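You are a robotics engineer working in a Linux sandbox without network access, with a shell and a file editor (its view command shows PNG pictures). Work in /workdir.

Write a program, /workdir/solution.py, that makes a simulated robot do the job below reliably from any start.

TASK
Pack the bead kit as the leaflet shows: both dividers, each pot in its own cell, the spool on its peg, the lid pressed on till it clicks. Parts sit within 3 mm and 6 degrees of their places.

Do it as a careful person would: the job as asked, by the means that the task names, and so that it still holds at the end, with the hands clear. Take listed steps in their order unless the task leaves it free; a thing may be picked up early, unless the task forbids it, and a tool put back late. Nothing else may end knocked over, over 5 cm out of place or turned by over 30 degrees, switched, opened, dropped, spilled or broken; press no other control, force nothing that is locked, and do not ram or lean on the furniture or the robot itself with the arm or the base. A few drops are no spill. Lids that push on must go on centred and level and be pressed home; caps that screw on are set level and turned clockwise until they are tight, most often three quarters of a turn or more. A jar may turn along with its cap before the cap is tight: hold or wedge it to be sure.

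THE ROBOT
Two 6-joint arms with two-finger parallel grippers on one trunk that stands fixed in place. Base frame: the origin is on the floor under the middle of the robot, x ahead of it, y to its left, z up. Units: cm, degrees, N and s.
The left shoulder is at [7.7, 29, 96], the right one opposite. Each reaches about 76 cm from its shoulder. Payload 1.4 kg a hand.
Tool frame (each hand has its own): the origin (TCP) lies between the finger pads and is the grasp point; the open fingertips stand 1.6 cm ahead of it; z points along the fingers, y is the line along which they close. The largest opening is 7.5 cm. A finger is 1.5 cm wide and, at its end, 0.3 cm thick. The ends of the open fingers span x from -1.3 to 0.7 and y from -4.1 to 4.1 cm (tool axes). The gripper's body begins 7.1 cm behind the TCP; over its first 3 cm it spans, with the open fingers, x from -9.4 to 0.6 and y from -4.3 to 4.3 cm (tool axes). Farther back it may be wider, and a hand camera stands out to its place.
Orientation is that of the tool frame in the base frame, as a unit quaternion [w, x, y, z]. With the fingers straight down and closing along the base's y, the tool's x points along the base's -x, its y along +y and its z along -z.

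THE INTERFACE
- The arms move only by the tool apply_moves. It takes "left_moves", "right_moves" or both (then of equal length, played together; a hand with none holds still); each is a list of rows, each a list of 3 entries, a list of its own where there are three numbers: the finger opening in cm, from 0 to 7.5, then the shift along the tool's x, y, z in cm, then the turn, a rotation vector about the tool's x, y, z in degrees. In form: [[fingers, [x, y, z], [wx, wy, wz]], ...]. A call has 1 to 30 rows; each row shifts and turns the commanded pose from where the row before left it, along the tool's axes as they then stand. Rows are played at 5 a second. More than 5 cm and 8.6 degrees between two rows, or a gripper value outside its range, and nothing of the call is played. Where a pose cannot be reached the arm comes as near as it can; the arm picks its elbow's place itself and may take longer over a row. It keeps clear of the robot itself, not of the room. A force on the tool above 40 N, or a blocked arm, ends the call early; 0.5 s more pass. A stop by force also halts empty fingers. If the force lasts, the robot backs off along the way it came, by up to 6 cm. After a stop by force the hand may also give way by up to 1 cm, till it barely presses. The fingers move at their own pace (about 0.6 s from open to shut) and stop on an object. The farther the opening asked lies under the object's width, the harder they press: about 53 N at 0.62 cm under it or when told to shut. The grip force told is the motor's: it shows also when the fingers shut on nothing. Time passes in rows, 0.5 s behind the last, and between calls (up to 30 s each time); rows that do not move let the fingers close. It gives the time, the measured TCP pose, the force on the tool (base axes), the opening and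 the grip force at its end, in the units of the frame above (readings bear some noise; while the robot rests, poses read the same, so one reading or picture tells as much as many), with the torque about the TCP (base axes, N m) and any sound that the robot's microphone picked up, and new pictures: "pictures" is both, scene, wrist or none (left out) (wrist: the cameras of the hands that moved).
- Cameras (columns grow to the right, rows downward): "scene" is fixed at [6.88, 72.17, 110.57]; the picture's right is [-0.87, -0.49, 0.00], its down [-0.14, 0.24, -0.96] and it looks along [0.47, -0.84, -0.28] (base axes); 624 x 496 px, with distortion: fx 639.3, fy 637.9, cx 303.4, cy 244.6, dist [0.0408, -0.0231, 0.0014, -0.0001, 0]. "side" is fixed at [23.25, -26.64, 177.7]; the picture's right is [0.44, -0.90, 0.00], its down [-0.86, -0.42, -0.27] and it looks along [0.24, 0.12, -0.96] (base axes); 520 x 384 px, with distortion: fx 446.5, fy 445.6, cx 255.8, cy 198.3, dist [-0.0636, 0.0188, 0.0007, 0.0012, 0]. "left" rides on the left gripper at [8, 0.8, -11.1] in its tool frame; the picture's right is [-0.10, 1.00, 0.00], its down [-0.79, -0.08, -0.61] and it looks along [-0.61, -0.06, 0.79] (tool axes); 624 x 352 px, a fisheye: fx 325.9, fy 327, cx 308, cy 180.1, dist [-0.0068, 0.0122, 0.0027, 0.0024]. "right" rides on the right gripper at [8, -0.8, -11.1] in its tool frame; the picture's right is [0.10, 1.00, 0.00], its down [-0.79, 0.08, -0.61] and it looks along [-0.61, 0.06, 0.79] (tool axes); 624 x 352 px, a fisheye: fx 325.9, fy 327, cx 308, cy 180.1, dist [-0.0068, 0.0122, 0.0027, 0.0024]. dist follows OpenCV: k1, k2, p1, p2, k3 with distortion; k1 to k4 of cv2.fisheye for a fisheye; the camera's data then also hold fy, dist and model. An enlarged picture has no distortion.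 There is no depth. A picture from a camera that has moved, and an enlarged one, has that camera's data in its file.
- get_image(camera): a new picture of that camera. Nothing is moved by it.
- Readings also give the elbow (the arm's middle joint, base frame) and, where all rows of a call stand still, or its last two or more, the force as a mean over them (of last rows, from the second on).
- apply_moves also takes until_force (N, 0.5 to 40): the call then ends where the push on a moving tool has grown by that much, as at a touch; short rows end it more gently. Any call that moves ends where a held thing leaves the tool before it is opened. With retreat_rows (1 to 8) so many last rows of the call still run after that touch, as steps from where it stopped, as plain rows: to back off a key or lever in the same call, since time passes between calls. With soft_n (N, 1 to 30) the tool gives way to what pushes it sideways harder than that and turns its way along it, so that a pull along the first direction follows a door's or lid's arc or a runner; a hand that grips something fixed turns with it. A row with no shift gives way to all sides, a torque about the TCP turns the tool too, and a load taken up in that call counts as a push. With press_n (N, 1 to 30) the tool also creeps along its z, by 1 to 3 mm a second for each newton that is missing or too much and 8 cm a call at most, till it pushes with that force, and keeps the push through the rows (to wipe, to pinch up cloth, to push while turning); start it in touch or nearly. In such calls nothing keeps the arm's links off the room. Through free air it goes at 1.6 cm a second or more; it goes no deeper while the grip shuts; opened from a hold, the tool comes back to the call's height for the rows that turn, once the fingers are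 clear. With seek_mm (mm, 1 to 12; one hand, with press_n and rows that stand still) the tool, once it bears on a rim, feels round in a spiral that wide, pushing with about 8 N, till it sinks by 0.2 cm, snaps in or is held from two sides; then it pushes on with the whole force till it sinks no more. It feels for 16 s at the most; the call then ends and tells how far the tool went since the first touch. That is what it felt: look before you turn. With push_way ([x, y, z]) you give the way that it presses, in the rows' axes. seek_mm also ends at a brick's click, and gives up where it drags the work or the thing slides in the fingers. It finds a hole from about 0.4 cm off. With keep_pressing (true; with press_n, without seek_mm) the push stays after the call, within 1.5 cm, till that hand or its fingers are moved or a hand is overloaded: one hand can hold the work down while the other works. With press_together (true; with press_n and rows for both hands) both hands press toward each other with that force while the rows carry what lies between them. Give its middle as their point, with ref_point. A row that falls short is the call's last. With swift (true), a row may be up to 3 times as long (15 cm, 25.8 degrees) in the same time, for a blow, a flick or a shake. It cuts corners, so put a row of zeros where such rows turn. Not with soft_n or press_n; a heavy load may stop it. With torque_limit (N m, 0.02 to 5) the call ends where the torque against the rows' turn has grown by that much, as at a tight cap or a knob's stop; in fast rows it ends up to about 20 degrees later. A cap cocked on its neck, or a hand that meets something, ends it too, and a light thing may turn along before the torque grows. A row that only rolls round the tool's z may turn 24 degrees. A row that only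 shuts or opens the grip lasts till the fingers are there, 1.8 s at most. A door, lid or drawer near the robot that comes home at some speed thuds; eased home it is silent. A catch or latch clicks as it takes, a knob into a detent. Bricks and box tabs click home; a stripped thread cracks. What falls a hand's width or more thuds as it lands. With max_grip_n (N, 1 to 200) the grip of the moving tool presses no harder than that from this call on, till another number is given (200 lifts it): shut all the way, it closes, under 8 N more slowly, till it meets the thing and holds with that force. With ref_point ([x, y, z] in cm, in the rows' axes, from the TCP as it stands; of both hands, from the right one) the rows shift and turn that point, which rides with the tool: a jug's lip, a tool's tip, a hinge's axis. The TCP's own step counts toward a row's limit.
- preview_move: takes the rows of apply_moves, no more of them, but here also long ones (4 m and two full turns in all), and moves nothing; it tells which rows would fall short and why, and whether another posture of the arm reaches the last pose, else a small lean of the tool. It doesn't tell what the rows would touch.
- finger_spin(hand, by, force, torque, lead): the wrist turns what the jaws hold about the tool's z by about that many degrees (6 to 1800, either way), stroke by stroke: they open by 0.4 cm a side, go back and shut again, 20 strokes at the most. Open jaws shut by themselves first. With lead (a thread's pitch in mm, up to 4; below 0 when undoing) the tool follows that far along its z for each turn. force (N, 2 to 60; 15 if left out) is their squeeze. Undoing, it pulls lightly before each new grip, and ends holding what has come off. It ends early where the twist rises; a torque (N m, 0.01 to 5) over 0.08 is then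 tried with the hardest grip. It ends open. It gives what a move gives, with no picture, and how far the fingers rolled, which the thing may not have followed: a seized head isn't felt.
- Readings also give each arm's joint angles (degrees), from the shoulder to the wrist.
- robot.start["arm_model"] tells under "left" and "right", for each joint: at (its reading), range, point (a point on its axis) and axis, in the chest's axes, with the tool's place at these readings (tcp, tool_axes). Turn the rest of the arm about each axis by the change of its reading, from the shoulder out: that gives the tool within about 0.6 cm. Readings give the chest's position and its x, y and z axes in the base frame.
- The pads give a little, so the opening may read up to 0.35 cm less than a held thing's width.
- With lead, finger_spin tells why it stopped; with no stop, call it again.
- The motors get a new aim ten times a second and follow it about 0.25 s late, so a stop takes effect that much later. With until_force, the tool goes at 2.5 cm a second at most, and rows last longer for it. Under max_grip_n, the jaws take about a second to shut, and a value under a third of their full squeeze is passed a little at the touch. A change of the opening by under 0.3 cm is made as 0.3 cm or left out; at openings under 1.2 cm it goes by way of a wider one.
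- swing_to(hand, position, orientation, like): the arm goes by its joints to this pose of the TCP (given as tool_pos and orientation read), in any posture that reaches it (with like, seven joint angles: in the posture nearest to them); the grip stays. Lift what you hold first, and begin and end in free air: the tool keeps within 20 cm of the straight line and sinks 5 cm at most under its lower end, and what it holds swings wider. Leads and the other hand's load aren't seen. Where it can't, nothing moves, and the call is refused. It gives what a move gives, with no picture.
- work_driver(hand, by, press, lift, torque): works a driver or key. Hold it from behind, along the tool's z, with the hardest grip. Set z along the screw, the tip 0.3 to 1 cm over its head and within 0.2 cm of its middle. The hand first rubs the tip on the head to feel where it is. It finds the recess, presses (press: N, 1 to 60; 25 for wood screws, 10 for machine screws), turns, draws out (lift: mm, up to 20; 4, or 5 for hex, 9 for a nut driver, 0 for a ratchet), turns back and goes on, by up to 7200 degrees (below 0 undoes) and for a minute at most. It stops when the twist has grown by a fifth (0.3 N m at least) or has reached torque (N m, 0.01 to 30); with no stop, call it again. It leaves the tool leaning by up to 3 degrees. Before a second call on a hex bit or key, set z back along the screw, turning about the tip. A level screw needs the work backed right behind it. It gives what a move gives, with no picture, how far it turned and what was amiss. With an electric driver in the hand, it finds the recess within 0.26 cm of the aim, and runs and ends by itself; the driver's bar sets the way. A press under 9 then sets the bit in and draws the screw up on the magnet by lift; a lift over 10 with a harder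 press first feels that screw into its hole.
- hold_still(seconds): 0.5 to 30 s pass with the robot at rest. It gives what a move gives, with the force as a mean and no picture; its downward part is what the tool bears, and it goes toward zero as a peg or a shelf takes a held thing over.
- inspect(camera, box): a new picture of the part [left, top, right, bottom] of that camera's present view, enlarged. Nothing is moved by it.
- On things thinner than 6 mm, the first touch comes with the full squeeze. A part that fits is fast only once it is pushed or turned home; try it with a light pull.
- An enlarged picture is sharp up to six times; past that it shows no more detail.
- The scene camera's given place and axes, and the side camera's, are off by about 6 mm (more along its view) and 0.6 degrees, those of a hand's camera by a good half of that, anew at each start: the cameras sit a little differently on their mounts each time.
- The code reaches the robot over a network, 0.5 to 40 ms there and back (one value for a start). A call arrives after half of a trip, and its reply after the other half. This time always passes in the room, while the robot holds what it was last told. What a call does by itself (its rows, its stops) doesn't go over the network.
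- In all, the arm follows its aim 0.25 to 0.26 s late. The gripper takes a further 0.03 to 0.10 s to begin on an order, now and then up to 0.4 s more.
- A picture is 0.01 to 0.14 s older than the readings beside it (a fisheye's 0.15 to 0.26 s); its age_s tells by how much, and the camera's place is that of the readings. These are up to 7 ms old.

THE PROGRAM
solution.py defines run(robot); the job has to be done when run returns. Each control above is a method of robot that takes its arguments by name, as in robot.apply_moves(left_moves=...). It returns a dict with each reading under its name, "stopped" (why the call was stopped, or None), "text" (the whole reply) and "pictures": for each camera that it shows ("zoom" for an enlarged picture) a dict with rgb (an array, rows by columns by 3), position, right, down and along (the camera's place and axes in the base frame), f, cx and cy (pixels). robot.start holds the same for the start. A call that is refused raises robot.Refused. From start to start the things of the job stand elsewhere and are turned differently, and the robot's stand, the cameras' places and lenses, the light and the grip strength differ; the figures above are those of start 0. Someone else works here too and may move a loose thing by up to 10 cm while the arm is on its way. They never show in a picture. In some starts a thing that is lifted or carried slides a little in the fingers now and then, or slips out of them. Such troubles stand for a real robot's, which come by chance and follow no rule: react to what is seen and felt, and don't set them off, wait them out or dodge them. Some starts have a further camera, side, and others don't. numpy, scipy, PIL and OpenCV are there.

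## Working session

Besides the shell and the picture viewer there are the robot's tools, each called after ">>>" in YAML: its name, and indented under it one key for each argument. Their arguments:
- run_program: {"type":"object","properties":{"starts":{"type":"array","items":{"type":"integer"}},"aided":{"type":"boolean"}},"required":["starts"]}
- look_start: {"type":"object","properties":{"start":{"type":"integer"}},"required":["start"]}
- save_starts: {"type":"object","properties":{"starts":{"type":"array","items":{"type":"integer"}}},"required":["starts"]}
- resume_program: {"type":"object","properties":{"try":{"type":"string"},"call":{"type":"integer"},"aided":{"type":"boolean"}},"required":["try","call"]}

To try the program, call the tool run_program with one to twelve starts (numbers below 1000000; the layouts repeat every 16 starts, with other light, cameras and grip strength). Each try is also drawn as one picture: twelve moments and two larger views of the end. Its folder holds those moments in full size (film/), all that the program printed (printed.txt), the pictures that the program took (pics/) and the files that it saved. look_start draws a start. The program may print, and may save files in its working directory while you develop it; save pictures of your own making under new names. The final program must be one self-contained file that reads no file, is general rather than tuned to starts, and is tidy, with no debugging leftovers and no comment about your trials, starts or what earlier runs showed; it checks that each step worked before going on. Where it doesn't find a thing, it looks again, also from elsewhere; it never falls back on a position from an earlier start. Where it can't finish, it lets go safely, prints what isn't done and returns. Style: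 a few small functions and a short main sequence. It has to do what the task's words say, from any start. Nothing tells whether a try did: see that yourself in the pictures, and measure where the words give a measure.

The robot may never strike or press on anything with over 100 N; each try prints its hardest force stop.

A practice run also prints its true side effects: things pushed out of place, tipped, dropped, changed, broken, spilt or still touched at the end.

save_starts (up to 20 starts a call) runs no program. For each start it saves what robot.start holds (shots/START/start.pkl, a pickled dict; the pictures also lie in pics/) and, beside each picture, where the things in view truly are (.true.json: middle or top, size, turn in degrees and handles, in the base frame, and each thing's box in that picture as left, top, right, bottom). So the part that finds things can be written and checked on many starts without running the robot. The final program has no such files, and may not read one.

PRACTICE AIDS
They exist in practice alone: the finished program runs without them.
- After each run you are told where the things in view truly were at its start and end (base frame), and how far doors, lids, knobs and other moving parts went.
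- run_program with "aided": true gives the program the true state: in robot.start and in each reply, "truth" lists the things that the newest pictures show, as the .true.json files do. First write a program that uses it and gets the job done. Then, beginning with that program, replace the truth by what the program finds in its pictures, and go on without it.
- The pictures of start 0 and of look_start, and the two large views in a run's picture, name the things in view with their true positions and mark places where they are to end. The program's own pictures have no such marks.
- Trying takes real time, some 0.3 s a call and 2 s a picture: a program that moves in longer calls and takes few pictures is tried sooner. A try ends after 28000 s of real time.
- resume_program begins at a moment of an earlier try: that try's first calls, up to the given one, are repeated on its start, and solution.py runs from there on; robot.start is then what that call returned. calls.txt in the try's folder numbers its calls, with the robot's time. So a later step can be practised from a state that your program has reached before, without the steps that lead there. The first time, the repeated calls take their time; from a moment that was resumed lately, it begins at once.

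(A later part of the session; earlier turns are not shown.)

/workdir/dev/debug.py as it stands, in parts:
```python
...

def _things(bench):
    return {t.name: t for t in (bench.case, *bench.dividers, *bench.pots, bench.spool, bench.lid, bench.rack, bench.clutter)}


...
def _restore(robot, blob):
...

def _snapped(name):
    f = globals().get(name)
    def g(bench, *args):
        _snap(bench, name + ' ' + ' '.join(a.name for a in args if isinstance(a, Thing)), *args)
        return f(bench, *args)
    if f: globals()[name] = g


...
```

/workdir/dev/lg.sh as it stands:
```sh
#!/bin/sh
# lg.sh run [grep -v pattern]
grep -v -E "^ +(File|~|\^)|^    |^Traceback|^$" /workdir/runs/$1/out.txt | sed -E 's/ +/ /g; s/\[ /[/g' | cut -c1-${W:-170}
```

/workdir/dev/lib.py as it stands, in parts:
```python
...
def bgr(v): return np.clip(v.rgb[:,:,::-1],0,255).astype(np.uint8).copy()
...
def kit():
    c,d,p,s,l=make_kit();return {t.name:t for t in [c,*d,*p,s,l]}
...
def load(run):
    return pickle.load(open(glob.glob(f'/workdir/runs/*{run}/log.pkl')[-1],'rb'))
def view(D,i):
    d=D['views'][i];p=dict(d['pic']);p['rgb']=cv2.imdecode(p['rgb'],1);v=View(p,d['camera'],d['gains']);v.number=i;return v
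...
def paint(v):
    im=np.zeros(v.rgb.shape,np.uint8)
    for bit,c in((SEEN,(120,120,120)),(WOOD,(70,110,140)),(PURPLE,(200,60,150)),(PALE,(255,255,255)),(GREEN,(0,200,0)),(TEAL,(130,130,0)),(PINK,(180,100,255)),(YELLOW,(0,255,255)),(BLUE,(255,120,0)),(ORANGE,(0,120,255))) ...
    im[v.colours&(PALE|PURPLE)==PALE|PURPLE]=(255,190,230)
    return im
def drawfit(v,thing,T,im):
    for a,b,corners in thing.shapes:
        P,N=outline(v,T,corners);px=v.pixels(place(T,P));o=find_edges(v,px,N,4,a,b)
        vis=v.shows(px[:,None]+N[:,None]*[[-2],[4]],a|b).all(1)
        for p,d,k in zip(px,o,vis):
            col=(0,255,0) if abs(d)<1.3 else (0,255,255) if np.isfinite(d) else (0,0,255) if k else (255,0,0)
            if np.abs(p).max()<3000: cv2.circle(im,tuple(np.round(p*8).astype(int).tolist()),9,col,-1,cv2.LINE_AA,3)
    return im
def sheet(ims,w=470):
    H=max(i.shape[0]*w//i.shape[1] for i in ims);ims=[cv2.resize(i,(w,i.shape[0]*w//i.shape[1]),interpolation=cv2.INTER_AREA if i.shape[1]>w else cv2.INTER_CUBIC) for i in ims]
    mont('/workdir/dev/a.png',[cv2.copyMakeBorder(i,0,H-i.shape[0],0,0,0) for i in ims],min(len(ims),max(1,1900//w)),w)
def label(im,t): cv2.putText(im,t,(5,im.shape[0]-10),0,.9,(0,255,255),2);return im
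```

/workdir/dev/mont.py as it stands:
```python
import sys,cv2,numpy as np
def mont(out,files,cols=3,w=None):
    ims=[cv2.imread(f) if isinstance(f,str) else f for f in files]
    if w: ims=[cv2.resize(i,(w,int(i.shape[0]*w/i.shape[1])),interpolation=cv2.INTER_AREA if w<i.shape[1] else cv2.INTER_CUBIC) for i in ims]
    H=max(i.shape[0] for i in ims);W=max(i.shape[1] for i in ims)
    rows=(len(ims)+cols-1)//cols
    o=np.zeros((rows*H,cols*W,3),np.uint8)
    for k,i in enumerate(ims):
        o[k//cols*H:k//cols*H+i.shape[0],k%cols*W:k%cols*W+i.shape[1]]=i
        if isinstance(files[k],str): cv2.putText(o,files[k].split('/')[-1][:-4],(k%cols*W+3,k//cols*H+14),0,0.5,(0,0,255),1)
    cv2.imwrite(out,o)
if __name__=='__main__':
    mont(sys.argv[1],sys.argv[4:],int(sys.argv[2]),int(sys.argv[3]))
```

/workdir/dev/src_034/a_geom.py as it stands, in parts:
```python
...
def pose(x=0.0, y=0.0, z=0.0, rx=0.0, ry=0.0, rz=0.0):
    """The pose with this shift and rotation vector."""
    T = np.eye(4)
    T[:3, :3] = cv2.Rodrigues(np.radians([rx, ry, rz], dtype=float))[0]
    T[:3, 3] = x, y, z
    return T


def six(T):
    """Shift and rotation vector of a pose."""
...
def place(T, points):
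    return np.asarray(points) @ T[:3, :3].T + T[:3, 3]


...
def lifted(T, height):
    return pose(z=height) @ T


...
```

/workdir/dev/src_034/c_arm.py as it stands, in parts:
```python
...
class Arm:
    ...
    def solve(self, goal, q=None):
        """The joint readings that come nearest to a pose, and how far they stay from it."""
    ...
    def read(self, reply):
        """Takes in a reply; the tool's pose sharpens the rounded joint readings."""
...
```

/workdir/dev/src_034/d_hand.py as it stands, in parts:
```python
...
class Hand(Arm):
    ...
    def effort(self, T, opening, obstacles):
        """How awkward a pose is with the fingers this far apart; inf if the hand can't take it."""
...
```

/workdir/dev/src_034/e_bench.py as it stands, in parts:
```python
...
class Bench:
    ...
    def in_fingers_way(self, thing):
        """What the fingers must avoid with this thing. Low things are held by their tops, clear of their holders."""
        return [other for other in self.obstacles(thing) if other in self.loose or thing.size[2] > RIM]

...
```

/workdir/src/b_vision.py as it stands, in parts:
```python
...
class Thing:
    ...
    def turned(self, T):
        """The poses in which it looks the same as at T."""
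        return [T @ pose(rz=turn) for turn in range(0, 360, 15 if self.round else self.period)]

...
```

View /workdir/runs/036_start1108/film.png

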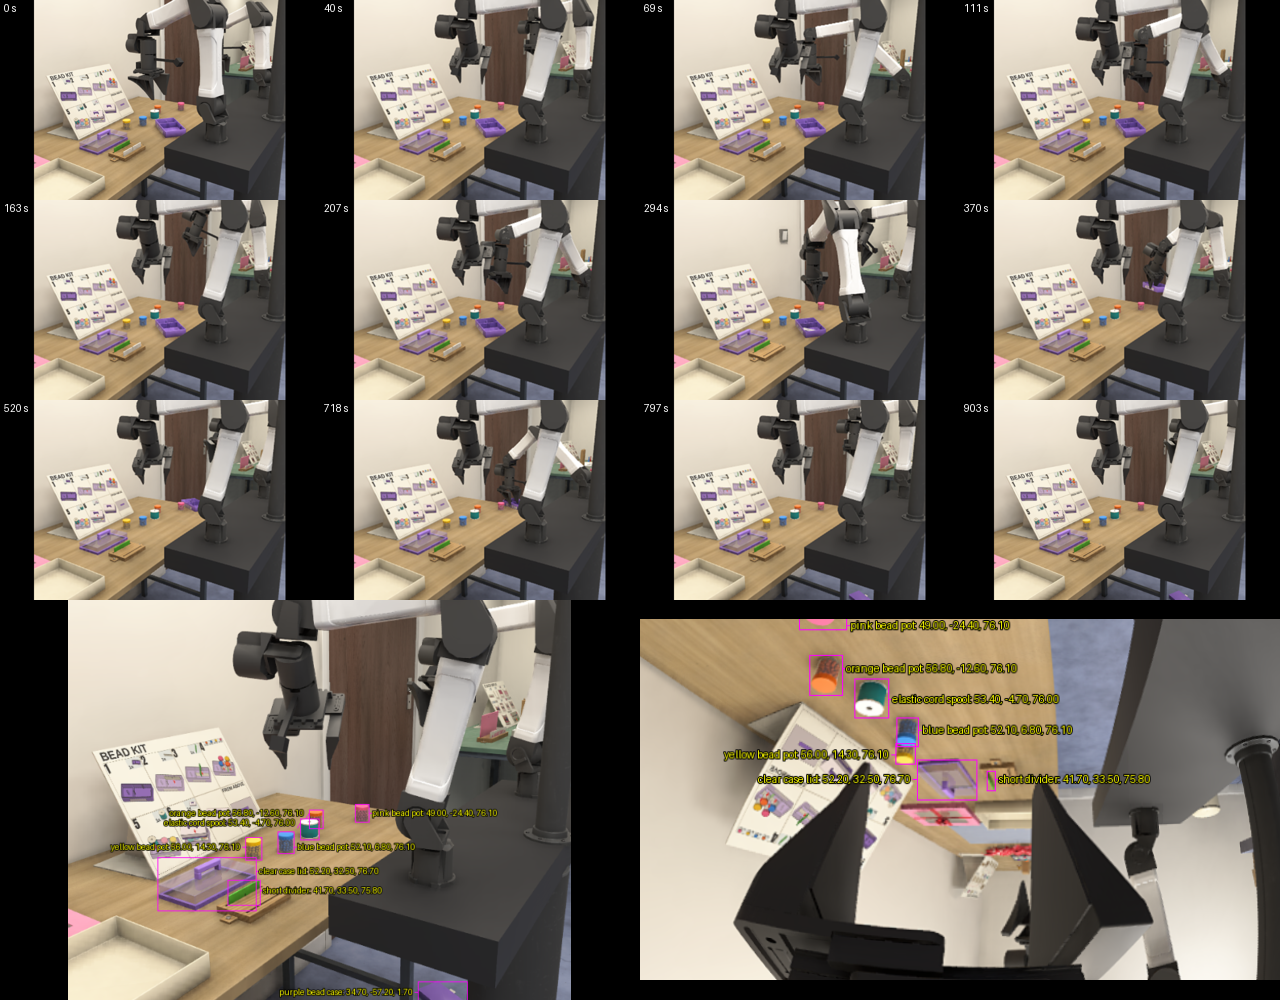

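```bash
cd /workdir && for s in 1104 1106 1107 1109; do echo == $s; W=150 dev/lg.sh 036_start$s | sed -n '/STAGED/,$p' | grep -v -E "find (pink|yellow|blue|orange|spool|lid|case)|calibrate|offsets|  case|AIM|SEEN|ENDS|DOWN| case (left|right)" | head -34; done
```

```text
== 1104
 292 c135 v49 STAGED long divider 0.60 [40.24 6.54 79.43 0.00 0.00 -61.43]
 298 c139 v49 TROUBLE staged drop
 312 c146 v49 SNAP recover_divider long divider
 335 c155 v53 fallen long divider [40.83 10.06 74.35 0.00 0.00 114.00] 0.34 [0.34, 0.34, 0.33, 0.31, 0.27, 0.23, 0.2, 0.15, 0.16, 0.18]
 360 c168 v59 find short divider [46.95 17.85 74.45 0.00 0.00 87.00] 0.49
 360 c168 v59 find long divider [39.03 5.16 79.56 0.00 0.00 -67.59] 0.20
 360 c168 v59 SNAP pack long divider
 360 c168 v59 plan long divider 0.65 ('left', array([39.52, -1.54, -42.27]), 'pitch', 10)
 375 c171 v60 sight long divider [41.31 6.67 74.44 -0.00 0.00 -68.91] moved [2.28 1.51 -5.12] score 0.48 support 0.61
 375 c171 v60 plan long divider 0.70 ('left', array([39.52, -1.54, -42.27]), 'pitch', 10)
 377 c173 v61 sight long divider [41.30 7.20 74.44 -0.00 -0.00 -68.68] moved [-0.02 0.53 0.00] score 0.56 support 0.72
 384 c176 v61 gripped 0.19 [-0.10 0.08 -0.30 -0.12 -0.15 0.03] q [33.52 46.07 88.36 39.29 84.47 -33.73]
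 386 c178 v61 SNAP slot_in 
 445 c233 v83 CHECK long divider [0.01 0.03 -0.01 -0.00 -0.03 0.15] 0.65
 445 c233 v83 SNAP pack short divider
 445 c233 v83 case to [40.64 -2.36 73.85 0.00 0.00 51.79] cost 4.46 ['blue pot']
 445 c233 v83 plan blue pot 1.74 ('right', array([40.50, -29.00, 30.00]), 'pitch', 30)
 456 c237 v84 sight blue pot [52.67 -0.65 73.88 -0.01 -0.01 28.82] moved [0.27 -0.15 0.03] score 0.76 support 0.81
 462 c240 v84 gripped 3.58 [0.10 -0.00 0.01 -0.02 0.23 -0.06] q [32.83 52.27 75.83 20.54 90.58 7.08]
 480 c249 v84 set down [-0.16 -0.05 -0.22 -0.05 0.58 -0.32]
 484 c252 v84 plan case 1.07 ('right', array([40.64, -2.36, 51.79]), 'pitch', 0)
 493 c256 v85 sight case [41.70 -3.51 73.78 0.27 -0.13 137.83] moved [-0.11 -0.00 -0.16] score 0.63 support 0.90
 500 c259 v85 gripped 0.26 [0.05 0.07 0.18 -0.01 0.06 -0.03] q [34.66 54.47 73.18 51.18 88.89 -9.74]
 517 c268 v85 set down [0.10 0.21 0.13 0.07 -0.10 0.17]
 521 c271 v85 plan short divider 2.00 ('left', array([42.40, -0.23, -38.38]), 'pitch', 20)
 537 c277 v86 sight short divider [46.62 18.58 74.45 -0.00 -0.00 -90.13] moved [-0.33 0.73 0.00] score 0.71 support 0.77
 543 c280 v86 gripped 0.19 [0.09 0.09 0.12 -0.00 -0.01 0.32] q [15.68 45.00 89.18 42.21 71.04 -72.23]
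 546 c282 v86 STAGED short divider 0.35 [44.77 12.15 80.31 0.00 0.00 -71.70]
 552 c286 v86 TROUBLE staged drop
 561 c290 v86 SNAP recover_divider short divider
 584 c299 v90 fallen short divider [45.24 14.04 74.85 0.00 0.00 102.00] 0.78 [0.57, 0.67, 0.78, 0.75, 0.68, 0.6, 0.53, 0.48, 0.44, 0.4]
 584 c299 v90 notch [45.31 14.03 74.76 4.09 8.34 101.20] 0.87 [54.11 5.24]
 584 c299 v90 plan short divider 3.21 ('left', array([34.50, 8.00, 90.00]), 'pitch', 10)
 590 c302 v91 sight short divider [45.08 14.09 75.00 -0.05 0.08 102.90] moved [-0.23 0.05 0.24] score 0.87 support 0.95
== 1106
 361 c175 v51 STAGED long divider 0.35 [40.23 17.21 80.14 0.00 0.00 -71.20]
 367 c179 v51 TROUBLE staged drop
 379 c186 v51 SNAP recover_divider long divider
 402 c195 v55 fallen long divider [41.52 21.29 74.39 0.00 0.00 102.00] 0.55 [0.55, 0.55, 0.55, 0.54, 0.54, 0.51, 0.5, 0.46, 0.41, 0.36]
 402 c195 v55 notch [41.25 20.59 74.31 25.64 31.42 99.29] 0.76 [2.83 6.52]
 402 c195 v55 plan long divider 17.40 ('left', array([48.00, -12.50, 120.00]), 'pitch', 40)
 411 c198 v56 sight long divider [38.60 17.94 74.39 0.00 0.00 107.36] moved [-2.65 -2.65 0.08] score 0.04 support 0.00
 411 c199 v57 sight long divider [29.64 10.33 74.49 -0.21 0.15 90.67] moved [-11.61 -10.27 0.17] score 0.45 support 0.41
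 411 c199 v57 plan long divider 3.34 ('right', array([47.00, -9.50, 30.00]), 'pitch', 0)
 425 c204 v58 sight long divider [29.16 7.76 74.39 0.00 0.00 90.31] moved [-0.48 -2.56 -0.10] score 0.43 support 0.40
 425 c205 v59 sight long divider [29.16 21.81 74.39 -0.00 0.00 90.05] moved [-0.48 11.49 -0.10] score 0.50 support 0.41
 425 c205 v59 plan long divider 8.73 ('right', array([47.00, -9.50, 30.00]), 'pitch', 30)
 432 c209 v60 sight long divider [29.11 23.37 74.39 0.00 0.00 90.34] moved [-0.05 1.55 -0.00] score 0.42 support 0.35
 432 c210 v61 sight long divider [29.18 17.21 74.39 0.00 0.00 90.13] moved [0.02 -4.61 0.00] score 0.49 support 0.43
 432 c210 v61 plan long divider 4.32 ('right', array([47.00, -9.50, 30.00]), 'pitch', 20)
 437 c214 v62 sight long divider [29.32 14.07 74.39 -0.00 -0.00 90.46] moved [0.14 -3.14 -0.00] score 0.42 support 0.38
 437 c215 v63 sight long divider [29.34 13.38 74.39 -0.00 0.00 89.89] moved [0.16 -3.82 -0.00] score 0.48 support 0.42
 437 c215 v63 plan long divider 3.83 ('right', array([47.00, -9.50, 30.00]), 'pitch', 10)
 443 c219 v64 sight long divider [29.24 10.67 74.39 -0.00 -0.00 90.13] moved [-0.10 -2.71 0.00] score 0.43 support 0.39
 443 c220 v65 sight long divider [29.27 9.68 74.39 -0.00 0.00 90.07] moved [-0.07 -3.70 0.00] score 0.49 support 0.44
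 443 c220 v65 TROUBLE the long divider could not be picked up
 486 c241 v71 find short divider [46.45 23.25 74.49 0.00 0.00 87.00] 0.62
 486 c241 v71 find long divider [28.92 10.43 74.39 0.00 0.00 90.07] 0.24
 486 c241 v71 SNAP pack long divider
 486 c241 v71 plan long divider 0.42 ('left', array([38.30, 4.94, -36.30]), 'pitch', 0)
 501 c245 v72 sight long divider [29.94 10.78 74.49 -0.00 0.00 -89.91] moved [1.03 0.35 0.10] score 0.54 support 0.42
 508 c248 v72 gripped 0.00 [0.01 0.01 -0.45 -0.02 -0.13 -0.16] q [43.92 33.23 113.97 36.07 90.87 -50.17]
 510 c250 v72 plan long divider 0.45 ('left', array([38.30, 4.94, -36.30]), 'pitch', 0)
 512 c252 v73 sight long divider [30.07 12.50 74.49 -0.00 0.00 -89.73] moved [0.12 1.72 -0.00] score 0.56 support 0.33
 518 c255 v73 gripped 0.00 [0.15 -0.09 -0.03 0.13 0.09 0.12] q [41.64 31.01 116.53 35.47 90.81 -51.99]
 521 c257 v73 plan long divider 0.49 ('left', array([38.30, 4.94, -36.30]), 'pitch', 0)
 522 c259 v74 sight long divider [30.03 13.90 74.49 -0.00 0.00 -89.85] moved [-0.04 1.40 0.00] score 0.58 support 0.32
 529 c262 v74 gripped 0.00 [-0.01 0.02 -0.15 -0.20 -0.07 -0.00] q [39.73 29.66 119.33 34.38 90.72 -54.14]
 531 c264 v74 plan long divider 0.52 ('left', array([38.30, 4.94, -36.30]), 'pitch', 0)
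== 1107
 289 c134 v49 STAGED long divider 1.00 [40.27 3.00 81.23 0.00 0.00 -36.66]
 298 c138 v49 TROUBLE staged drop
 309 c143 v49 SNAP recover_divider long divider
 332 c153 v53 fallen long divider [41.90 5.44 74.75 0.00 0.00 126.00] 0.43 [0.4, 0.42, 0.43, 0.42, 0.4, 0.35, 0.28, 0.21, 0.16, 0.16]
 332 c153 v53 notch [41.09 5.21 74.72 11.67 8.55 128.61] 0.37 [9.79 11.42]
 358 c167 v59 find short divider [47.05 22.85 74.35 0.00 0.00 87.00] 0.42
 358 c167 v59 find long divider [36.30 4.34 81.83 0.00 0.00 -37.09] 0.24
 358 c167 v59 SNAP pack long divider
 358 c167 v59 plan long divider 0.15 ('left', array([39.97, 2.70, -36.66]), 'pitch', 0)
 375 c171 v60 sight long divider [39.30 7.35 74.35 0.00 -0.00 -43.94] moved [3.00 3.01 -7.48] score 0.11 support 0.07
 375 c172 v61 sight long divider [41.98 4.90 74.35 0.00 0.00 -52.73] moved [5.67 0.56 -7.48] score 0.72 support 0.68
 375 c172 v61 plan long divider 0.40 ('left', array([39.97, 2.70, -36.66]), 'pitch', 0)
 379 c175 v62 sight long divider [42.13 5.34 74.36 -0.00 -0.00 -52.49] moved [0.15 0.44 0.00] score 0.76 support 0.97
 388 c180 v62 gripped 0.00 [0.17 -0.51 1.11 1.77 0.01 -0.04] q [36.09 56.81 65.06 58.47 91.36 -14.67]
 391 c182 v62 plan long divider 0.35 ('left', array([39.97, 2.70, -36.66]), 'pitch', 0)
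 392 c184 v63 sight long divider [41.47 5.36 74.35 0.00 -0.00 -57.61] moved [-0.66 0.02 -0.00] score 0.61 support 0.06
 392 c185 v64 sight long divider [41.06 5.84 74.34 0.00 0.01 -59.20] moved [-1.07 0.50 -0.01] score 0.61 support 0.13
 420 c200 v70 find short divider [46.85 22.25 74.35 0.00 0.00 87.00] 0.45
 420 c200 v70 find long divider [40.78 4.29 74.36 0.00 0.00 -49.49] 0.40
 420 c200 v70 plan long divider 0.26 ('left', array([40.07, 2.60, -36.66]), 'pitch', 0)
 438 c205 v71 sight long divider [41.53 5.16 74.35 0.00 -0.00 -56.73] moved [0.75 0.87 -0.00] score 0.64 support 0.06
 438 c206 v72 sight long divider [41.50 5.21 74.35 -0.00 -0.00 -57.38] moved [0.72 0.92 -0.00] score 0.63 support 0.10
 466 c221 v78 find short divider [47.05 22.65 74.35 0.00 0.00 87.00] 0.42
 466 c221 v78 find long divider [40.83 4.64 74.36 0.00 0.00 -49.49] 0.38
 466 c221 v78 plan long divider 0.25 ('left', array([40.17, 2.70, -36.66]), 'pitch', 0)
 483 c226 v79 sight long divider [41.52 5.20 74.35 0.00 -0.00 -57.33] moved [0.69 0.56 -0.00] score 0.64 support 0.05
 483 c227 v80 sight long divider [41.46 5.21 74.35 -0.00 -0.00 -57.29] moved [0.63 0.57 -0.00] score 0.62 support 0.09
 511 c242 v86 find short divider [47.05 23.05 74.35 0.00 0.00 90.00] 0.36
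 511 c242 v86 find long divider [40.88 4.79 74.36 0.00 0.00 -49.49] 0.31
 511 c242 v86 plan long divider 0.14 ('left', array([40.07, 3.00, -36.66]), 'pitch', 0)
 529 c247 v87 sight long divider [41.46 5.17 74.35 0.00 -0.00 -56.06] moved [0.58 0.38 -0.00] score 0.63 support 0.06
 529 c248 v88 sight long divider [41.47 5.25 74.35 -0.00 -0.00 -57.82] moved [0.59 0.46 -0.00] score 0.65 support 0.12
 556 c263 v94 find short divider [46.85 22.05 74.35 0.00 0.00 87.00] 0.44
 556 c263 v94 find long divider [40.73 4.34 74.36 0.00 0.00 -49.49] 0.38
== 1109
 294 c135 v49 STAGED long divider 1.00 [44.60 4.49 81.71 0.00 0.00 -33.84]
 303 c139 v49 TROUBLE staged drop
 314 c144 v49 SNAP recover_divider long divider
 338 c154 v53 fallen long divider [44.56 12.29 73.92 0.00 0.00 162.00] 0.62 [0.62, 0.52, 0.4, 0.3, 0.25, 0.22, 0.22, 0.2, 0.15, 0.13]
 338 c154 v53 notch [44.79 11.96 73.59 0.84 -0.67 158.98] 0.93 [131.36 14.60]
 338 c154 v53 plan long divider 4.64 ('left', array([40.50, -7.50, 60.00]), 'pitch', 0)
 343 c157 v54 sight long divider [44.49 12.20 73.73 0.01 0.06 -20.92] moved [-0.30 0.23 0.14] score 0.91 support 0.94
 353 c162 v54 gripped 0.00 [0.20 0.15 0.76 -0.43 0.41 -0.21] q [25.93 47.21 90.09 39.49 90.09 5.80]
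 356 c164 v54 plan long divider 4.64 ('left', array([40.50, -7.50, 60.00]), 'pitch', 0)
 358 c166 v55 sight long divider [44.90 12.71 73.89 0.03 0.13 -26.58] moved [0.41 0.52 0.16] score 0.95 support 0.94
 364 c169 v55 gripped 2.29 [-0.02 0.02 0.34 -0.15 -0.13 -0.06] q [25.13 47.96 89.47 40.00 90.36 -0.51]
 383 c178 v55 set down [0.15 -0.00 -0.59 0.86 0.66 0.09]
 387 c181 v55 plan long divider 0.18 ('right', array([40.38, -7.52, 59.90]), 'pitch', 0)
 407 c187 v56 sight long divider [39.76 -7.43 73.73 -0.15 0.31 60.61] moved [-0.61 0.10 -0.19] score 0.91 support 0.87
 416 c192 v56 gripped 2.29 [0.02 -0.03 0.41 0.19 -0.27 0.00] q [36.01 42.60 98.97 32.49 88.36 -22.73]
 440 c202 v58 handed [-0.76 0.35 -0.24 -1.17 1.43 0.13] 0.37 [np.float64(0.37), np.float64(0.14), np.float64(0.03), np.float64(0.37), np.float64(0.37)
 449 c206 v58 gripped 0.00 [0.06 -0.13 0.32 0.12 0.31 -0.06] q [25.79 20.74 103.19 55.86 74.40 -5.35]
 452 c208 v58 TROUBLE the long divider did not pass from hand to hand
 476 c218 v58 set down [0.09 -0.10 0.19 -0.09 -0.12 -0.20]
 517 c237 v64 find short divider [51.15 33.25 74.52 0.00 0.00 93.00] 0.56
 517 c237 v64 find long divider [41.85 -30.83 73.92 0.00 0.00 -2.80] 0.28
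 517 c237 v64 SNAP pack long divider
 517 c237 v64 plan long divider 1.79 ('right', array([45.10, 2.59, 146.16]), 'pitch', 0)
 525 c240 v65 sight long divider [42.06 -30.50 74.52 -0.00 0.00 -0.13] moved [0.21 0.33 0.60] score 0.51 support 0.26
 525 c241 v66 sight long divider [41.88 -36.19 74.52 -0.00 0.00 -0.11] moved [0.02 -5.36 0.60] score 0.52 support 0.32
 562 c257 v72 find short divider [51.15 33.05 74.52 0.00 0.00 93.00] 0.32
 562 c257 v72 find long divider [47.70 -32.28 73.92 0.00 0.00 -2.80] 0.25
 562 c257 v72 plan long divider 1.90 ('right', array([45.40, 2.69, 146.16]), 'pitch', 0)
 571 c260 v73 sight long divider [45.05 -30.83 74.52 0.00 0.00 -0.24] moved [-2.65 1.45 0.60] score 0.28 support 0.18
 571 c261 v74 sight long divider [48.10 -36.54 74.52 -0.00 0.00 -0.42] moved [0.39 -4.26 0.60] score 0.47 support 0.32
 608 c277 v80 find short divider [51.55 31.85 74.52 0.00 0.00 87.00] 0.45
 608 c277 v80 find long divider [41.75 -30.73 73.92 0.00 0.00 -2.80] 0.27
 608 c277 v80 plan long divider 1.89 ('right', array([45.10, 2.99, 146.16]), 'pitch', 0)
 616 c280 v81 sight long divider [42.03 -30.45 74.52 -0.00 0.00 -0.15] moved [0.28 0.28 0.60] score 0.52 support 0.27
```

```bash
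cd /workdir && grep -h -B3 "gripped" runs/029_*/out.txt runs/022_*/out.txt | awk '/sight/{n=$5" "$6} /gripped/{print n, $5}' | sed -E 's/\[.* / /' | awk '{k=$1; v=$NF; if(!(k in lo)||v<lo[k])lo[k]=v; if(v>hi[k])hi[k]=v; c[k]++; a[k]=a[k]" "v} END{for(k in c) print k,c[k],lo[k],hi[k], substr(a[k],1,150)}'; cat dev/sv.py
```

```text
orange 27 3.56 3.61  3.57 3.60 3.58 3.57 3.57 3.56 3.57 3.57 3.58 3.58 3.58 3.58 3.61 3.57 3.60 3.57 3.58 3.58 3.61 3.56 3.57 3.57 3.56 3.58 3.59 3.59 3.59
lid 41 1.27 6.35  1.33 1.33 1.32 1.32 6.33 1.32 6.35 1.33 6.34 1.30 6.35 1.31 6.34 1.33 6.34 1.31 1.32 1.34 6.35 1.29 1.33 1.33 1.32 1.32 1.33 1.33 1.33 1.32 1.32 1.32
yellow 27 3.55 3.60  3.60 3.60 3.56 3.60 3.60 3.58 3.58 3.57 3.60 3.59 3.59 3.60 3.58 3.58 3.57 3.60 3.60 3.57 3.58 3.57 3.56 3.56 3.55 3.56 3.59 3.56 3.59
pink 28 3.55 3.61  3.57 3.60 3.60 3.58 3.61 3.56 3.55 3.56 3.58 3.60 3.58 3.58 3.57 3.57 3.57 3.60 3.56 3.57 3.59 3.60 3.56 3.60 3.58 3.59 3.59 3.59 3.59 3.59
spool 26 4.33 4.46  4.42 4.39 4.39 4.37 4.45 4.41 4.36 4.45 4.40 4.42 4.43 4.41 4.33 4.34 4.40 4.41 4.43 4.45 4.40 4.40 4.46 4.38 4.36 4.40 4.40 4.40
short 53 0.00 0.21  0.20 0.20 0.20 0.19 0.00 0.00 0.00 0.00 0.00 0.00 0.00 0.00 0.00 0.00 0.00 0.00 0.00 0.00 0.00 0.00 0.00 0.00 0.00 0.00 0.00 0.00 0.00 0.00 0.00 0.00
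long 21 0.21 0.25  0.24 0.23 0.22 0.22 0.23 0.22 0.23 0.22 0.22 0.22 0.24 0.23 0.22 0.21 0.22 0.25 0.24 0.23 0.22 0.22 0.22
case 41 0.22 0.57  0.24 0.24 0.23 0.26 0.22 0.25 0.22 0.42 0.23 0.25 0.22 0.23 0.25 0.24 0.24 0.22 0.22 0.23 0.22 0.55 0.22 0.23 0.23 0.22 0.25 0.24 0.23 0.23 0.25 0.25
blue 31 3.53 3.61  3.57 3.57 3.56 3.58 3.57 3.60 3.57 3.57 3.60 3.59 3.56 3.56 3.56 3.53 3.56 3.60 3.57 3.58 3.61 3.58 3.56 3.56 3.58 3.58 3.56 3.56 3.59 3.59 3.59 3.59
# sv.py run views... [c] [wN] : montage of views with fits
from lib import *
a=sys.argv[1:];cls='c' in a;w=[int(x[1:]) for x in a if x[0]=='w'] or [400];ims=[]
for x in a:
    if 'start' in x: D=load(x)
    elif x[0].isdigit():
        r=[int(k) for k in x.split('-')]
        for i in range(r[0],min(r[-1]+1,len(D['views']))):
            ims.append(show(D,i))
            if cls: ims.append(show(D,i,True))
H=max(i.shape[0] for i in ims);ims=[cv2.copyMakeBorder(i,0,H-i.shape[0],0,0,0) for i in ims]
mont('/workdir/dev/a.png',ims,min(len(ims),max(1,1900//w[0])),w[0])
```

```bash
cd /workdir/dev && cat > sv2.py <<'EOF'
# sv2.py run views... : montage; fits are drawn with the shapes they were made with where known
from lib import *
a=sys.argv[1:];cls='c' in a;w=[int(x[1:]) for x in a if x[0]=='w'] or [400];ims=[]
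for x in a:
    if 'start' in x: D=load(x);run=x[-4:]
    elif x[0].isdigit():
        r=[int(k) for k in x.split('-')]
        for i in range(r[0],min(r[-1]+1,len(D['views']))):
            v=view(D,i);ims.append(label(bgr(v),f'{run} v{i}'))
            if cls: ims.append(paint(v))
sheet(ims,w[0])
EOF
python3 sv2.py 036_start1104 53 90 036_start1105 53 55 56 67 68 036_start1106 55 036_start1107 53 62 036_start1108 52 036_start1109 53 57 58 w380
```

```text
(no output)
```

View /workdir/dev/a.png

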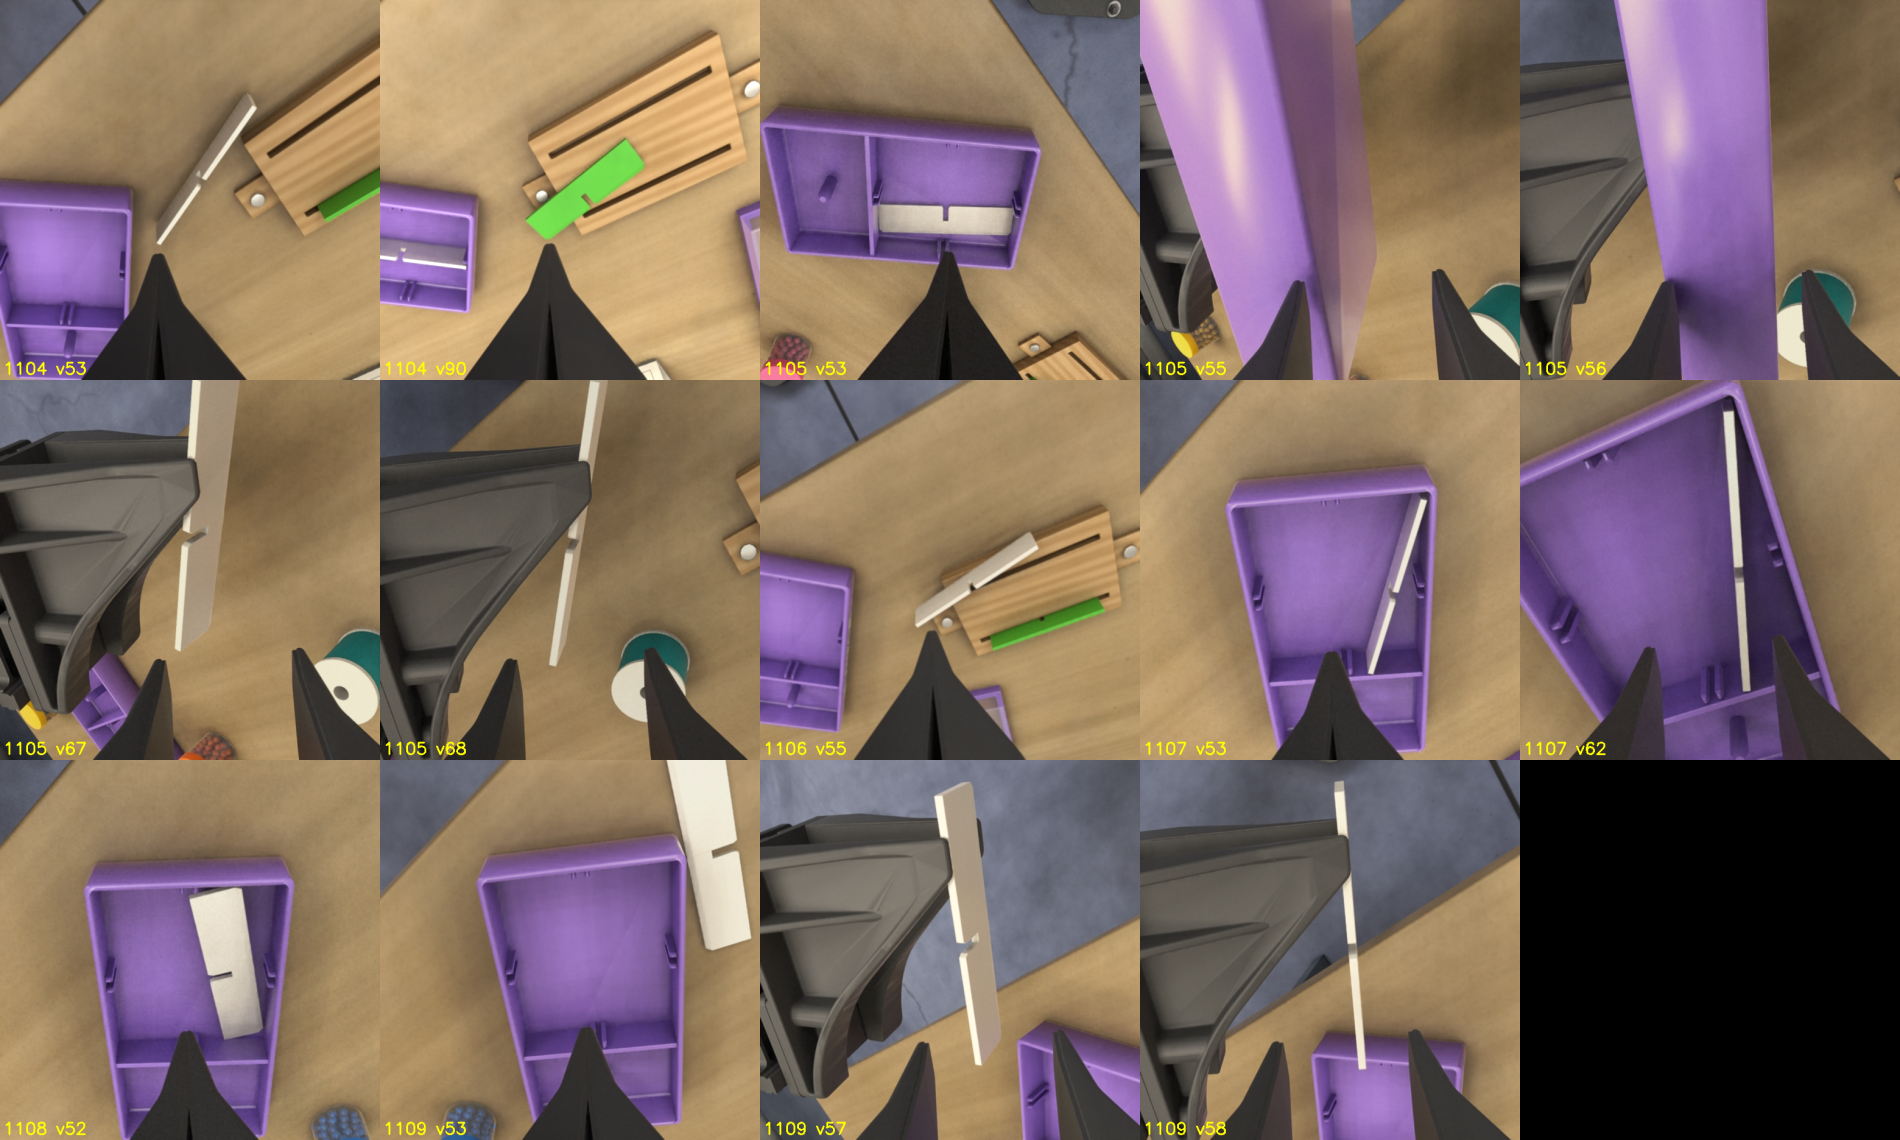

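```bash
cd /workdir/dev && cat > h2.py <<'EOF'
from lib import *
ims=[]
for run,vs in (('036_start1109',(57,58)),('036_start1105',(67,68))):
    D=load(run);K=kit()
    fs=[f for f in D['fits'] if f['view']==vs[1]];f=max(fs,key=lambda f:f['support'])
    print(run,'fit',six(f['T']),'mid',place(f['T'],[0,0,1.2]),f['support'])
    for i in vs:
        print(D['views'][i]['truth']['long divider'])
        v=view(D,i);ims.append(drawfit(v,K['long divider'],f['T'],bgr(v)))
    k=D['views'][vs[1]]['call']
    for c in D['calls'][k-1:k+7]:
        r=c[2];print(c[0],list(c[1])[:1],r.get('left_tool_pos'),r.get('left_gripper_width'),r.get('left_grip_force'),r.get('right_tool_pos'),r.get('right_gripper_width'),r.get('heard'))
sheet(ims,470)
EOF
python3 h2.py | cut -c1-330; W=170 ./lg.sh 036_start1104 | sed -n '/v91 sight/,$p' | head -14
```

```text
036_start1109 fit [ 31.61  12.72  85.45 -15.74   5.44 -31.52] mid [ 31.80  13.00  86.60] 0.37250554323725055
{'name': 'long divider', 'centre': [31.9, 12.9, 86.3], 'size': [9.9, 0.3, 2.4], 'yaw': 148.0, 'tilt': 15, 'foot_top_z': [85.1, 87.5]}
{'name': 'long divider', 'centre': [32.0, 12.9, 86.3], 'size': [9.9, 0.3, 2.4], 'yaw': 148.0, 'tilt': 15, 'foot_top_z': [85.1, 87.6]}
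inspect ['camera'] None None None None None None
apply_moves ['left_moves'] [32.19, 13.54, 90.79] 3.28 0.1 [26.09, 13.61, 90.23] 2.27 None
apply_moves ['left_moves'] [31.88, 12.96, 88.49] 3.26 0.0 [26.01, 13.47, 89.23] 2.27 None
apply_moves ['left_moves'] [31.88, 12.97, 88.46] 3.26 0.1 [26.01, 13.44, 89.18] 2.27 None
apply_moves ['left_moves'] [31.93, 12.92, 88.45] 0.0 42.7 [26.05, 13.53, 89.72] 2.27 None
apply_moves ['left_moves'] [31.93, 13.11, 88.25] 3.29 0.1 [26.02, 13.54, 89.72] 2.27 None
apply_moves ['left_moves'] [32.48, 14.29, 92.45] 3.29 0.1 [26.03, 13.6, 90.11] 2.27 None
apply_moves ['left_moves'] [32.49, 14.28, 92.46] 3.29 0.2 [26.03, 13.6, 90.11] 2.27 None
036_start1105 fit [ 31.72  12.26  86.35 -10.72   2.50 -44.61] mid [ 31.85  12.44  87.53] 0.5057034220532319
{'name': 'long divider', 'centre': [31.2, 13.4, 87.0], 'size': [9.9, 0.3, 2.4], 'yaw': 135.0, 'tilt': 4, 'foot_top_z': [85.6, 88.5]}
{'name': 'long divider', 'centre': [31.2, 13.4, 87.0], 'size': [9.9, 0.3, 2.4], 'yaw': 135.0, 'tilt': 4, 'foot_top_z': [85.6, 88.5]}
inspect ['camera'] None None None None None None
apply_moves ['left_moves'] [32.04, 13.24, 91.74] 3.33 0.0 [30.45, 13.56, 86.01] 2.22 None
apply_moves ['left_moves'] [31.99, 12.99, 89.64] 3.33 0.1 [30.12, 13.13, 84.65] 2.22 None
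apply_moves ['left_moves'] [32.07, 13.03, 89.42] 3.33 0.1 [30.09, 13.1, 84.51] 2.22 None
apply_moves ['left_moves'] [32.07, 13.04, 89.41] 0.0 42.7 [30.31, 13.39, 85.47] 2.22 None
apply_moves ['left_moves'] [32.52, 13.08, 89.32] 3.3 0.0 [30.15, 13.42, 85.46] 2.22 None
apply_moves ['left_moves'] [32.35, 13.77, 93.59] 3.3 0.1 [30.15, 13.51, 85.78] 2.22 None
apply_moves ['left_moves'] [32.39, 13.77, 93.62] 3.3 0.1 [30.15, 13.52, 85.78] 2.22 None
 590 c302 v91 sight short divider [45.08 14.09 75.00 -0.05 0.08 102.90] moved [-0.23 0.05 0.24] score 0.87 support 0.95
 600 c307 v91 gripped 2.27 [0.18 -0.30 0.63 0.95 0.19 0.24] q [26.10 49.68 81.44 43.41 82.87 -49.20]
 615 c316 v91 set down [0.15 -0.00 -0.00 0.13 -0.06 -0.00]
 619 c319 v91 plan short divider 0.50 ('right', array([34.35, 8.00, 90.00]), 'pitch', 0)
 635 c325 v92 sight short divider [35.02 8.62 73.95 0.08 -0.09 89.84] moved [0.67 0.63 0.10] score 0.91 support 0.92
 644 c330 v92 gripped 2.27 [0.12 -0.00 0.49 0.07 0.07 0.03] q [55.05 61.43 62.42 54.90 88.95 -31.42]
 669 c340 v94 handed [-1.01 0.01 -0.71 -1.99 1.10 1.40] 0.75 [np.float64(0.74), np.float64(0.74), np.float64(0.75), np.float64(0.74), np.float64(0.74), np.float64(0.74), 
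 677 c343 v94 gripped 0.19 [-0.08 -0.03 -0.20 -0.05 -0.35 0.32] q [23.91 27.31 95.02 62.48 74.20 -4.96]
 719 c361 v100 find case [40.84 -2.08 73.85 0.00 0.00 51.62] 0.56
 719 c361 v100 find lid [61.50 27.40 73.85 0.00 0.00 177.00] 0.44
 719 c361 v100 find spool [52.00 -20.50 73.85 0.00 0.00 0.00] 0.45
 719 c361 v100 find orange pot [47.20 -29.50 73.85 0.00 0.00 0.00] 0.48
 719 c361 v100 find blue pot [41.00 -28.90 73.85 0.00 0.00 0.00] 0.58
 719 c361 v100 find yellow pot [67.60 -33.70 73.85 0.00 0.00 0.00] 0.40
```

View /workdir/dev/a.png

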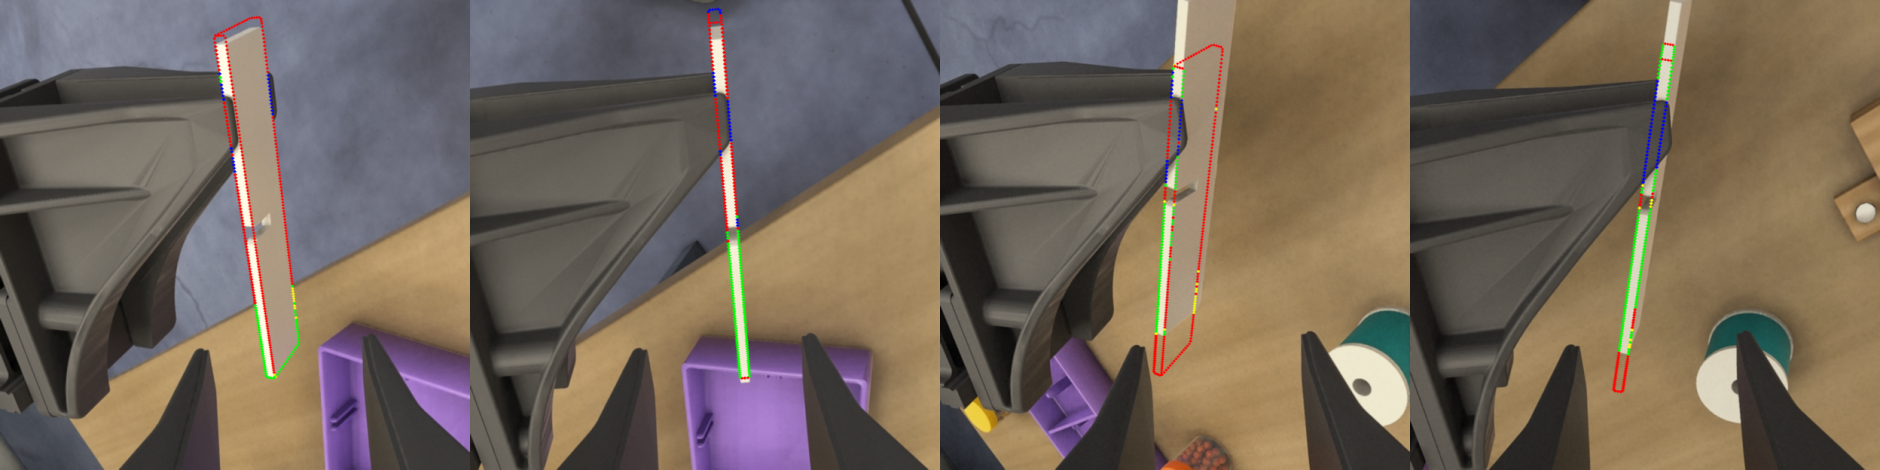

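```bash
cd /workdir && for f in runs/0[12]*/out.txt; do grep -H -B2 -E "!!.*(left the|leaves|slip|lost|thud)" $f | sed -E 's/ +/ /g; s/\[ /[/g' | cut -c1-210 | head -6; done | head -50; W=170 dev/lg.sh 036_start1104 | sed -n '/v94 gripped/,$p' | grep -v " find " | head -20
```

```text
runs/011_start0/out.txt- 111 c55 v24 gripped 0.24 [-0.20 0.17 -0.15 0.01 -0.45 0.10]
runs/011_start0/out.txt- 114 c58 v25 hold case [-0.01 0.02 0.09 0.54 -0.04 0.13] support 0.84 width 0.24
runs/011_start0/out.txt: 116 c59 v25 !! stopped in row 6 (right hand): the held thing left the tool; the commanded pose is now the measured one ['stopped in row 6 (right hand): the held thing left the tool; the
runs/020_start26/out.txt- 588 c330 v106 TROUBLE a pose is beyond the right arm
runs/020_start26/out.txt- 609 c341 v109 TROUBLE a pose is beyond the right arm
runs/020_start26/out.txt: 620 c346 v109 !! None ['heard: thud']
runs/021_start33/out.txt- 379 c199 v65 sight case [37.78 -2.95 74.01 0.07 0.08 133.85] moved [0.24 0.13 0.01] score 0.61 support 0.94
runs/021_start33/out.txt- 388 c204 v65 gripped 0.22 [-0.09 -0.02 0.37 -0.02 -0.11 0.02] q [36.80 53.28 75.27 55.42 90.47 -4.58]
runs/021_start33/out.txt: 389 c205 v65 !! stopped in row 5 (right hand): the held thing left the tool; the commanded pose is now the measured one ['stopped in row 5 (right hand): the held thing left the tool; t
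runs/022_start43/out.txt- 335 c179 v66 sight case [35.56 -5.73 73.85 0.02 0.13 128.58] moved [0.05 0.12 -0.07] score 0.68 support 0.96
runs/022_start43/out.txt- 342 c182 v66 gripped 0.25 [-0.02 -0.08 -0.18 0.03 0.12 0.06] q [37.56 47.82 85.97 42.18 88.42 -2.72]
runs/022_start43/out.txt: 344 c184 v66 !! stopped in row 3 (right hand): the held thing left the tool; the commanded pose is now the measured one ['stopped in row 3 (right hand): the held thing left the tool; t
runs/022_start46/out.txt- 844 c503 v156 sight lid [65.79 29.70 73.82 0.16 0.03 -58.11] moved [0.59 0.10 0.08] score 0.62 support 0.54
runs/022_start46/out.txt- 857 c508 v156 gripped 1.27 [0.96 -0.84 0.86 1.63 -0.36 -0.98] q [-11.18 68.60 50.78 29.59 36.94 -53.49]
runs/022_start46/out.txt: 862 c511 v156 !! stopped in row 4 (left hand): the held thing left the tool; the commanded pose is now the measured one ['stopped in row 4 (left hand): the held thing left the tool; th
runs/022_start47/out.txt- 878 c514 v162 gripped 1.31 [0.21 -0.00 0.01 -0.05 0.61 0.11] q [20.36 38.38 96.38 25.35 84.46 -8.75]
runs/022_start47/out.txt- 881 c516 v162 SNAP put_on 
runs/022_start47/out.txt: 884 c518 v162 !! stopped in row 5 (right hand): the held thing left the tool; the commanded pose is now the measured one ['stopped in row 5 (right hand): the held thing left the tool; 
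runs/028_start49/out.txt-1598 c409 v116 gripped 1.32 [0.14 0.02 -0.16 -0.01 0.01 -0.02] q [13.20 34.26 104.85 45.01 90.45 16.09]
runs/028_start49/out.txt-1601 c411 v116 SNAP put_on 
runs/028_start49/out.txt:1607 c415 v116 !! None ['heard: thud']
runs/029_start1012/out.txt- 336 c171 v62 gripped 0.19 [0.04 -0.06 -0.15 0.00 -0.03 0.01] q [-10.76 34.66 108.62 35.87 100.30 79.75]
runs/029_start1012/out.txt- 338 c173 v62 SNAP slot_in 
runs/029_start1012/out.txt: 343 c175 v62 !! stopped in row 11 (left hand): the held thing left the tool; the commanded pose is now the measured one ['stopped in row 11 (left hand): the held thing left the tool;
 677 c343 v94 gripped 0.19 [-0.08 -0.03 -0.20 -0.05 -0.35 0.32] q [23.91 27.31 95.02 62.48 74.20 -4.96]
 726 c363 v101 case left [0.35 -0.14 -0.06 0.06 -0.08 0.56] support 0.97
 726 c364 v102 case right [0.01 -0.03 -0.13 -0.21 0.24 -0.49] support 0.83
 726 c364 v102 CHECK long divider [-0.04 -0.05 -0.02 0.00 0.06 -0.02] 0.67
 726 c364 v102 SNAP pack short divider
 726 c364 v102 SNAP slot_in 
 726 c364 v102 TROUBLE a pose is beyond the left arm
 764 c381 v109 case left [0.28 -0.13 -0.05 0.03 -0.05 0.01] support 0.96
 764 c382 v110 case right [0.07 -0.00 -0.18 -0.20 0.23 -0.51] support 0.84
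 764 c382 v110 CHECK long divider [-0.04 -0.05 -0.02 0.00 0.07 -0.03] 0.69
 764 c382 v110 SNAP pack short divider
 764 c382 v110 SNAP slot_in 
 764 c382 v110 TROUBLE a pose is beyond the left arm
 803 c399 v117 case left [0.46 -0.14 -0.11 0.09 -0.03 -0.06] support 0.96
 803 c400 v118 case right [-0.11 0.20 -0.11 -0.27 0.23 -0.12] support 0.84
 803 c400 v118 CHECK long divider [-0.04 -0.05 -0.02 0.00 0.05 -0.02] 0.69
 803 c400 v118 SNAP pack short divider
 803 c400 v118 SNAP slot_in 
 803 c400 v118 TROUBLE a pose is beyond the left arm
 841 c417 v125 case left [0.32 -0.08 -0.13 0.11 -0.03 3.02] support 0.96
```

```bash
cd /workdir/dev && cat > snap.py <<'EOF'
from lib import *
src=open('/workdir/dev/debug.py').read()
exec(src[src.index('def _things'):src.index('def _snapped')])
class _R: start={}
def restore(run,call):
    D=load(run);return _restore(_R(),D['snaps'][call][1])
EOF
cat > t12.py <<'EOF'
from snap import *
b,a=restore('036_start1104',364);h=b.hands[0];th=h.held
print(six(b.case.pose),six(h.hold),h.width,h.opening)
for T in th.turned(th.seat):
    G=b.case.pose@T@inv(h.hold);print(six(b.case.pose@T),h.effort(G,1,b.in_fingers_way(th)),h.solve(G),h.solve(lifted(G,5)))
print(six(a[1]))
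EOF
python3 t12.py
```

```text
[41.18 -2.22 73.78  0.03 -0.10 52.18] [  1.84   0.00   2.75   0.00 180.00  -0.00] 0.19 0
[ 43.02   0.15  74.19  -0.07  -0.11 142.18] inf (array([  58.31,   52.32,   82.72,   53.83,  108.19, -115.00]), np.float64(17.56141187588615)) (array([  58.31,   46.66,   80.59,   61.62,  108.19, -115.00]), np.float64(17.56141187595072))
[ 43.02   0.15  74.19   0.09  -0.05 -37.82] inf (array([ 38.63,  78.01,  24.00,  78.79,  90.45,   1.81]), np.float64(11.419575165777697)) (array([ 38.63,  73.59,  24.00,  81.70,  90.45,   1.81]), np.float64(1.0819167150260196))
[  3.00   0.00   0.40   0.00   0.00  90.00]
```

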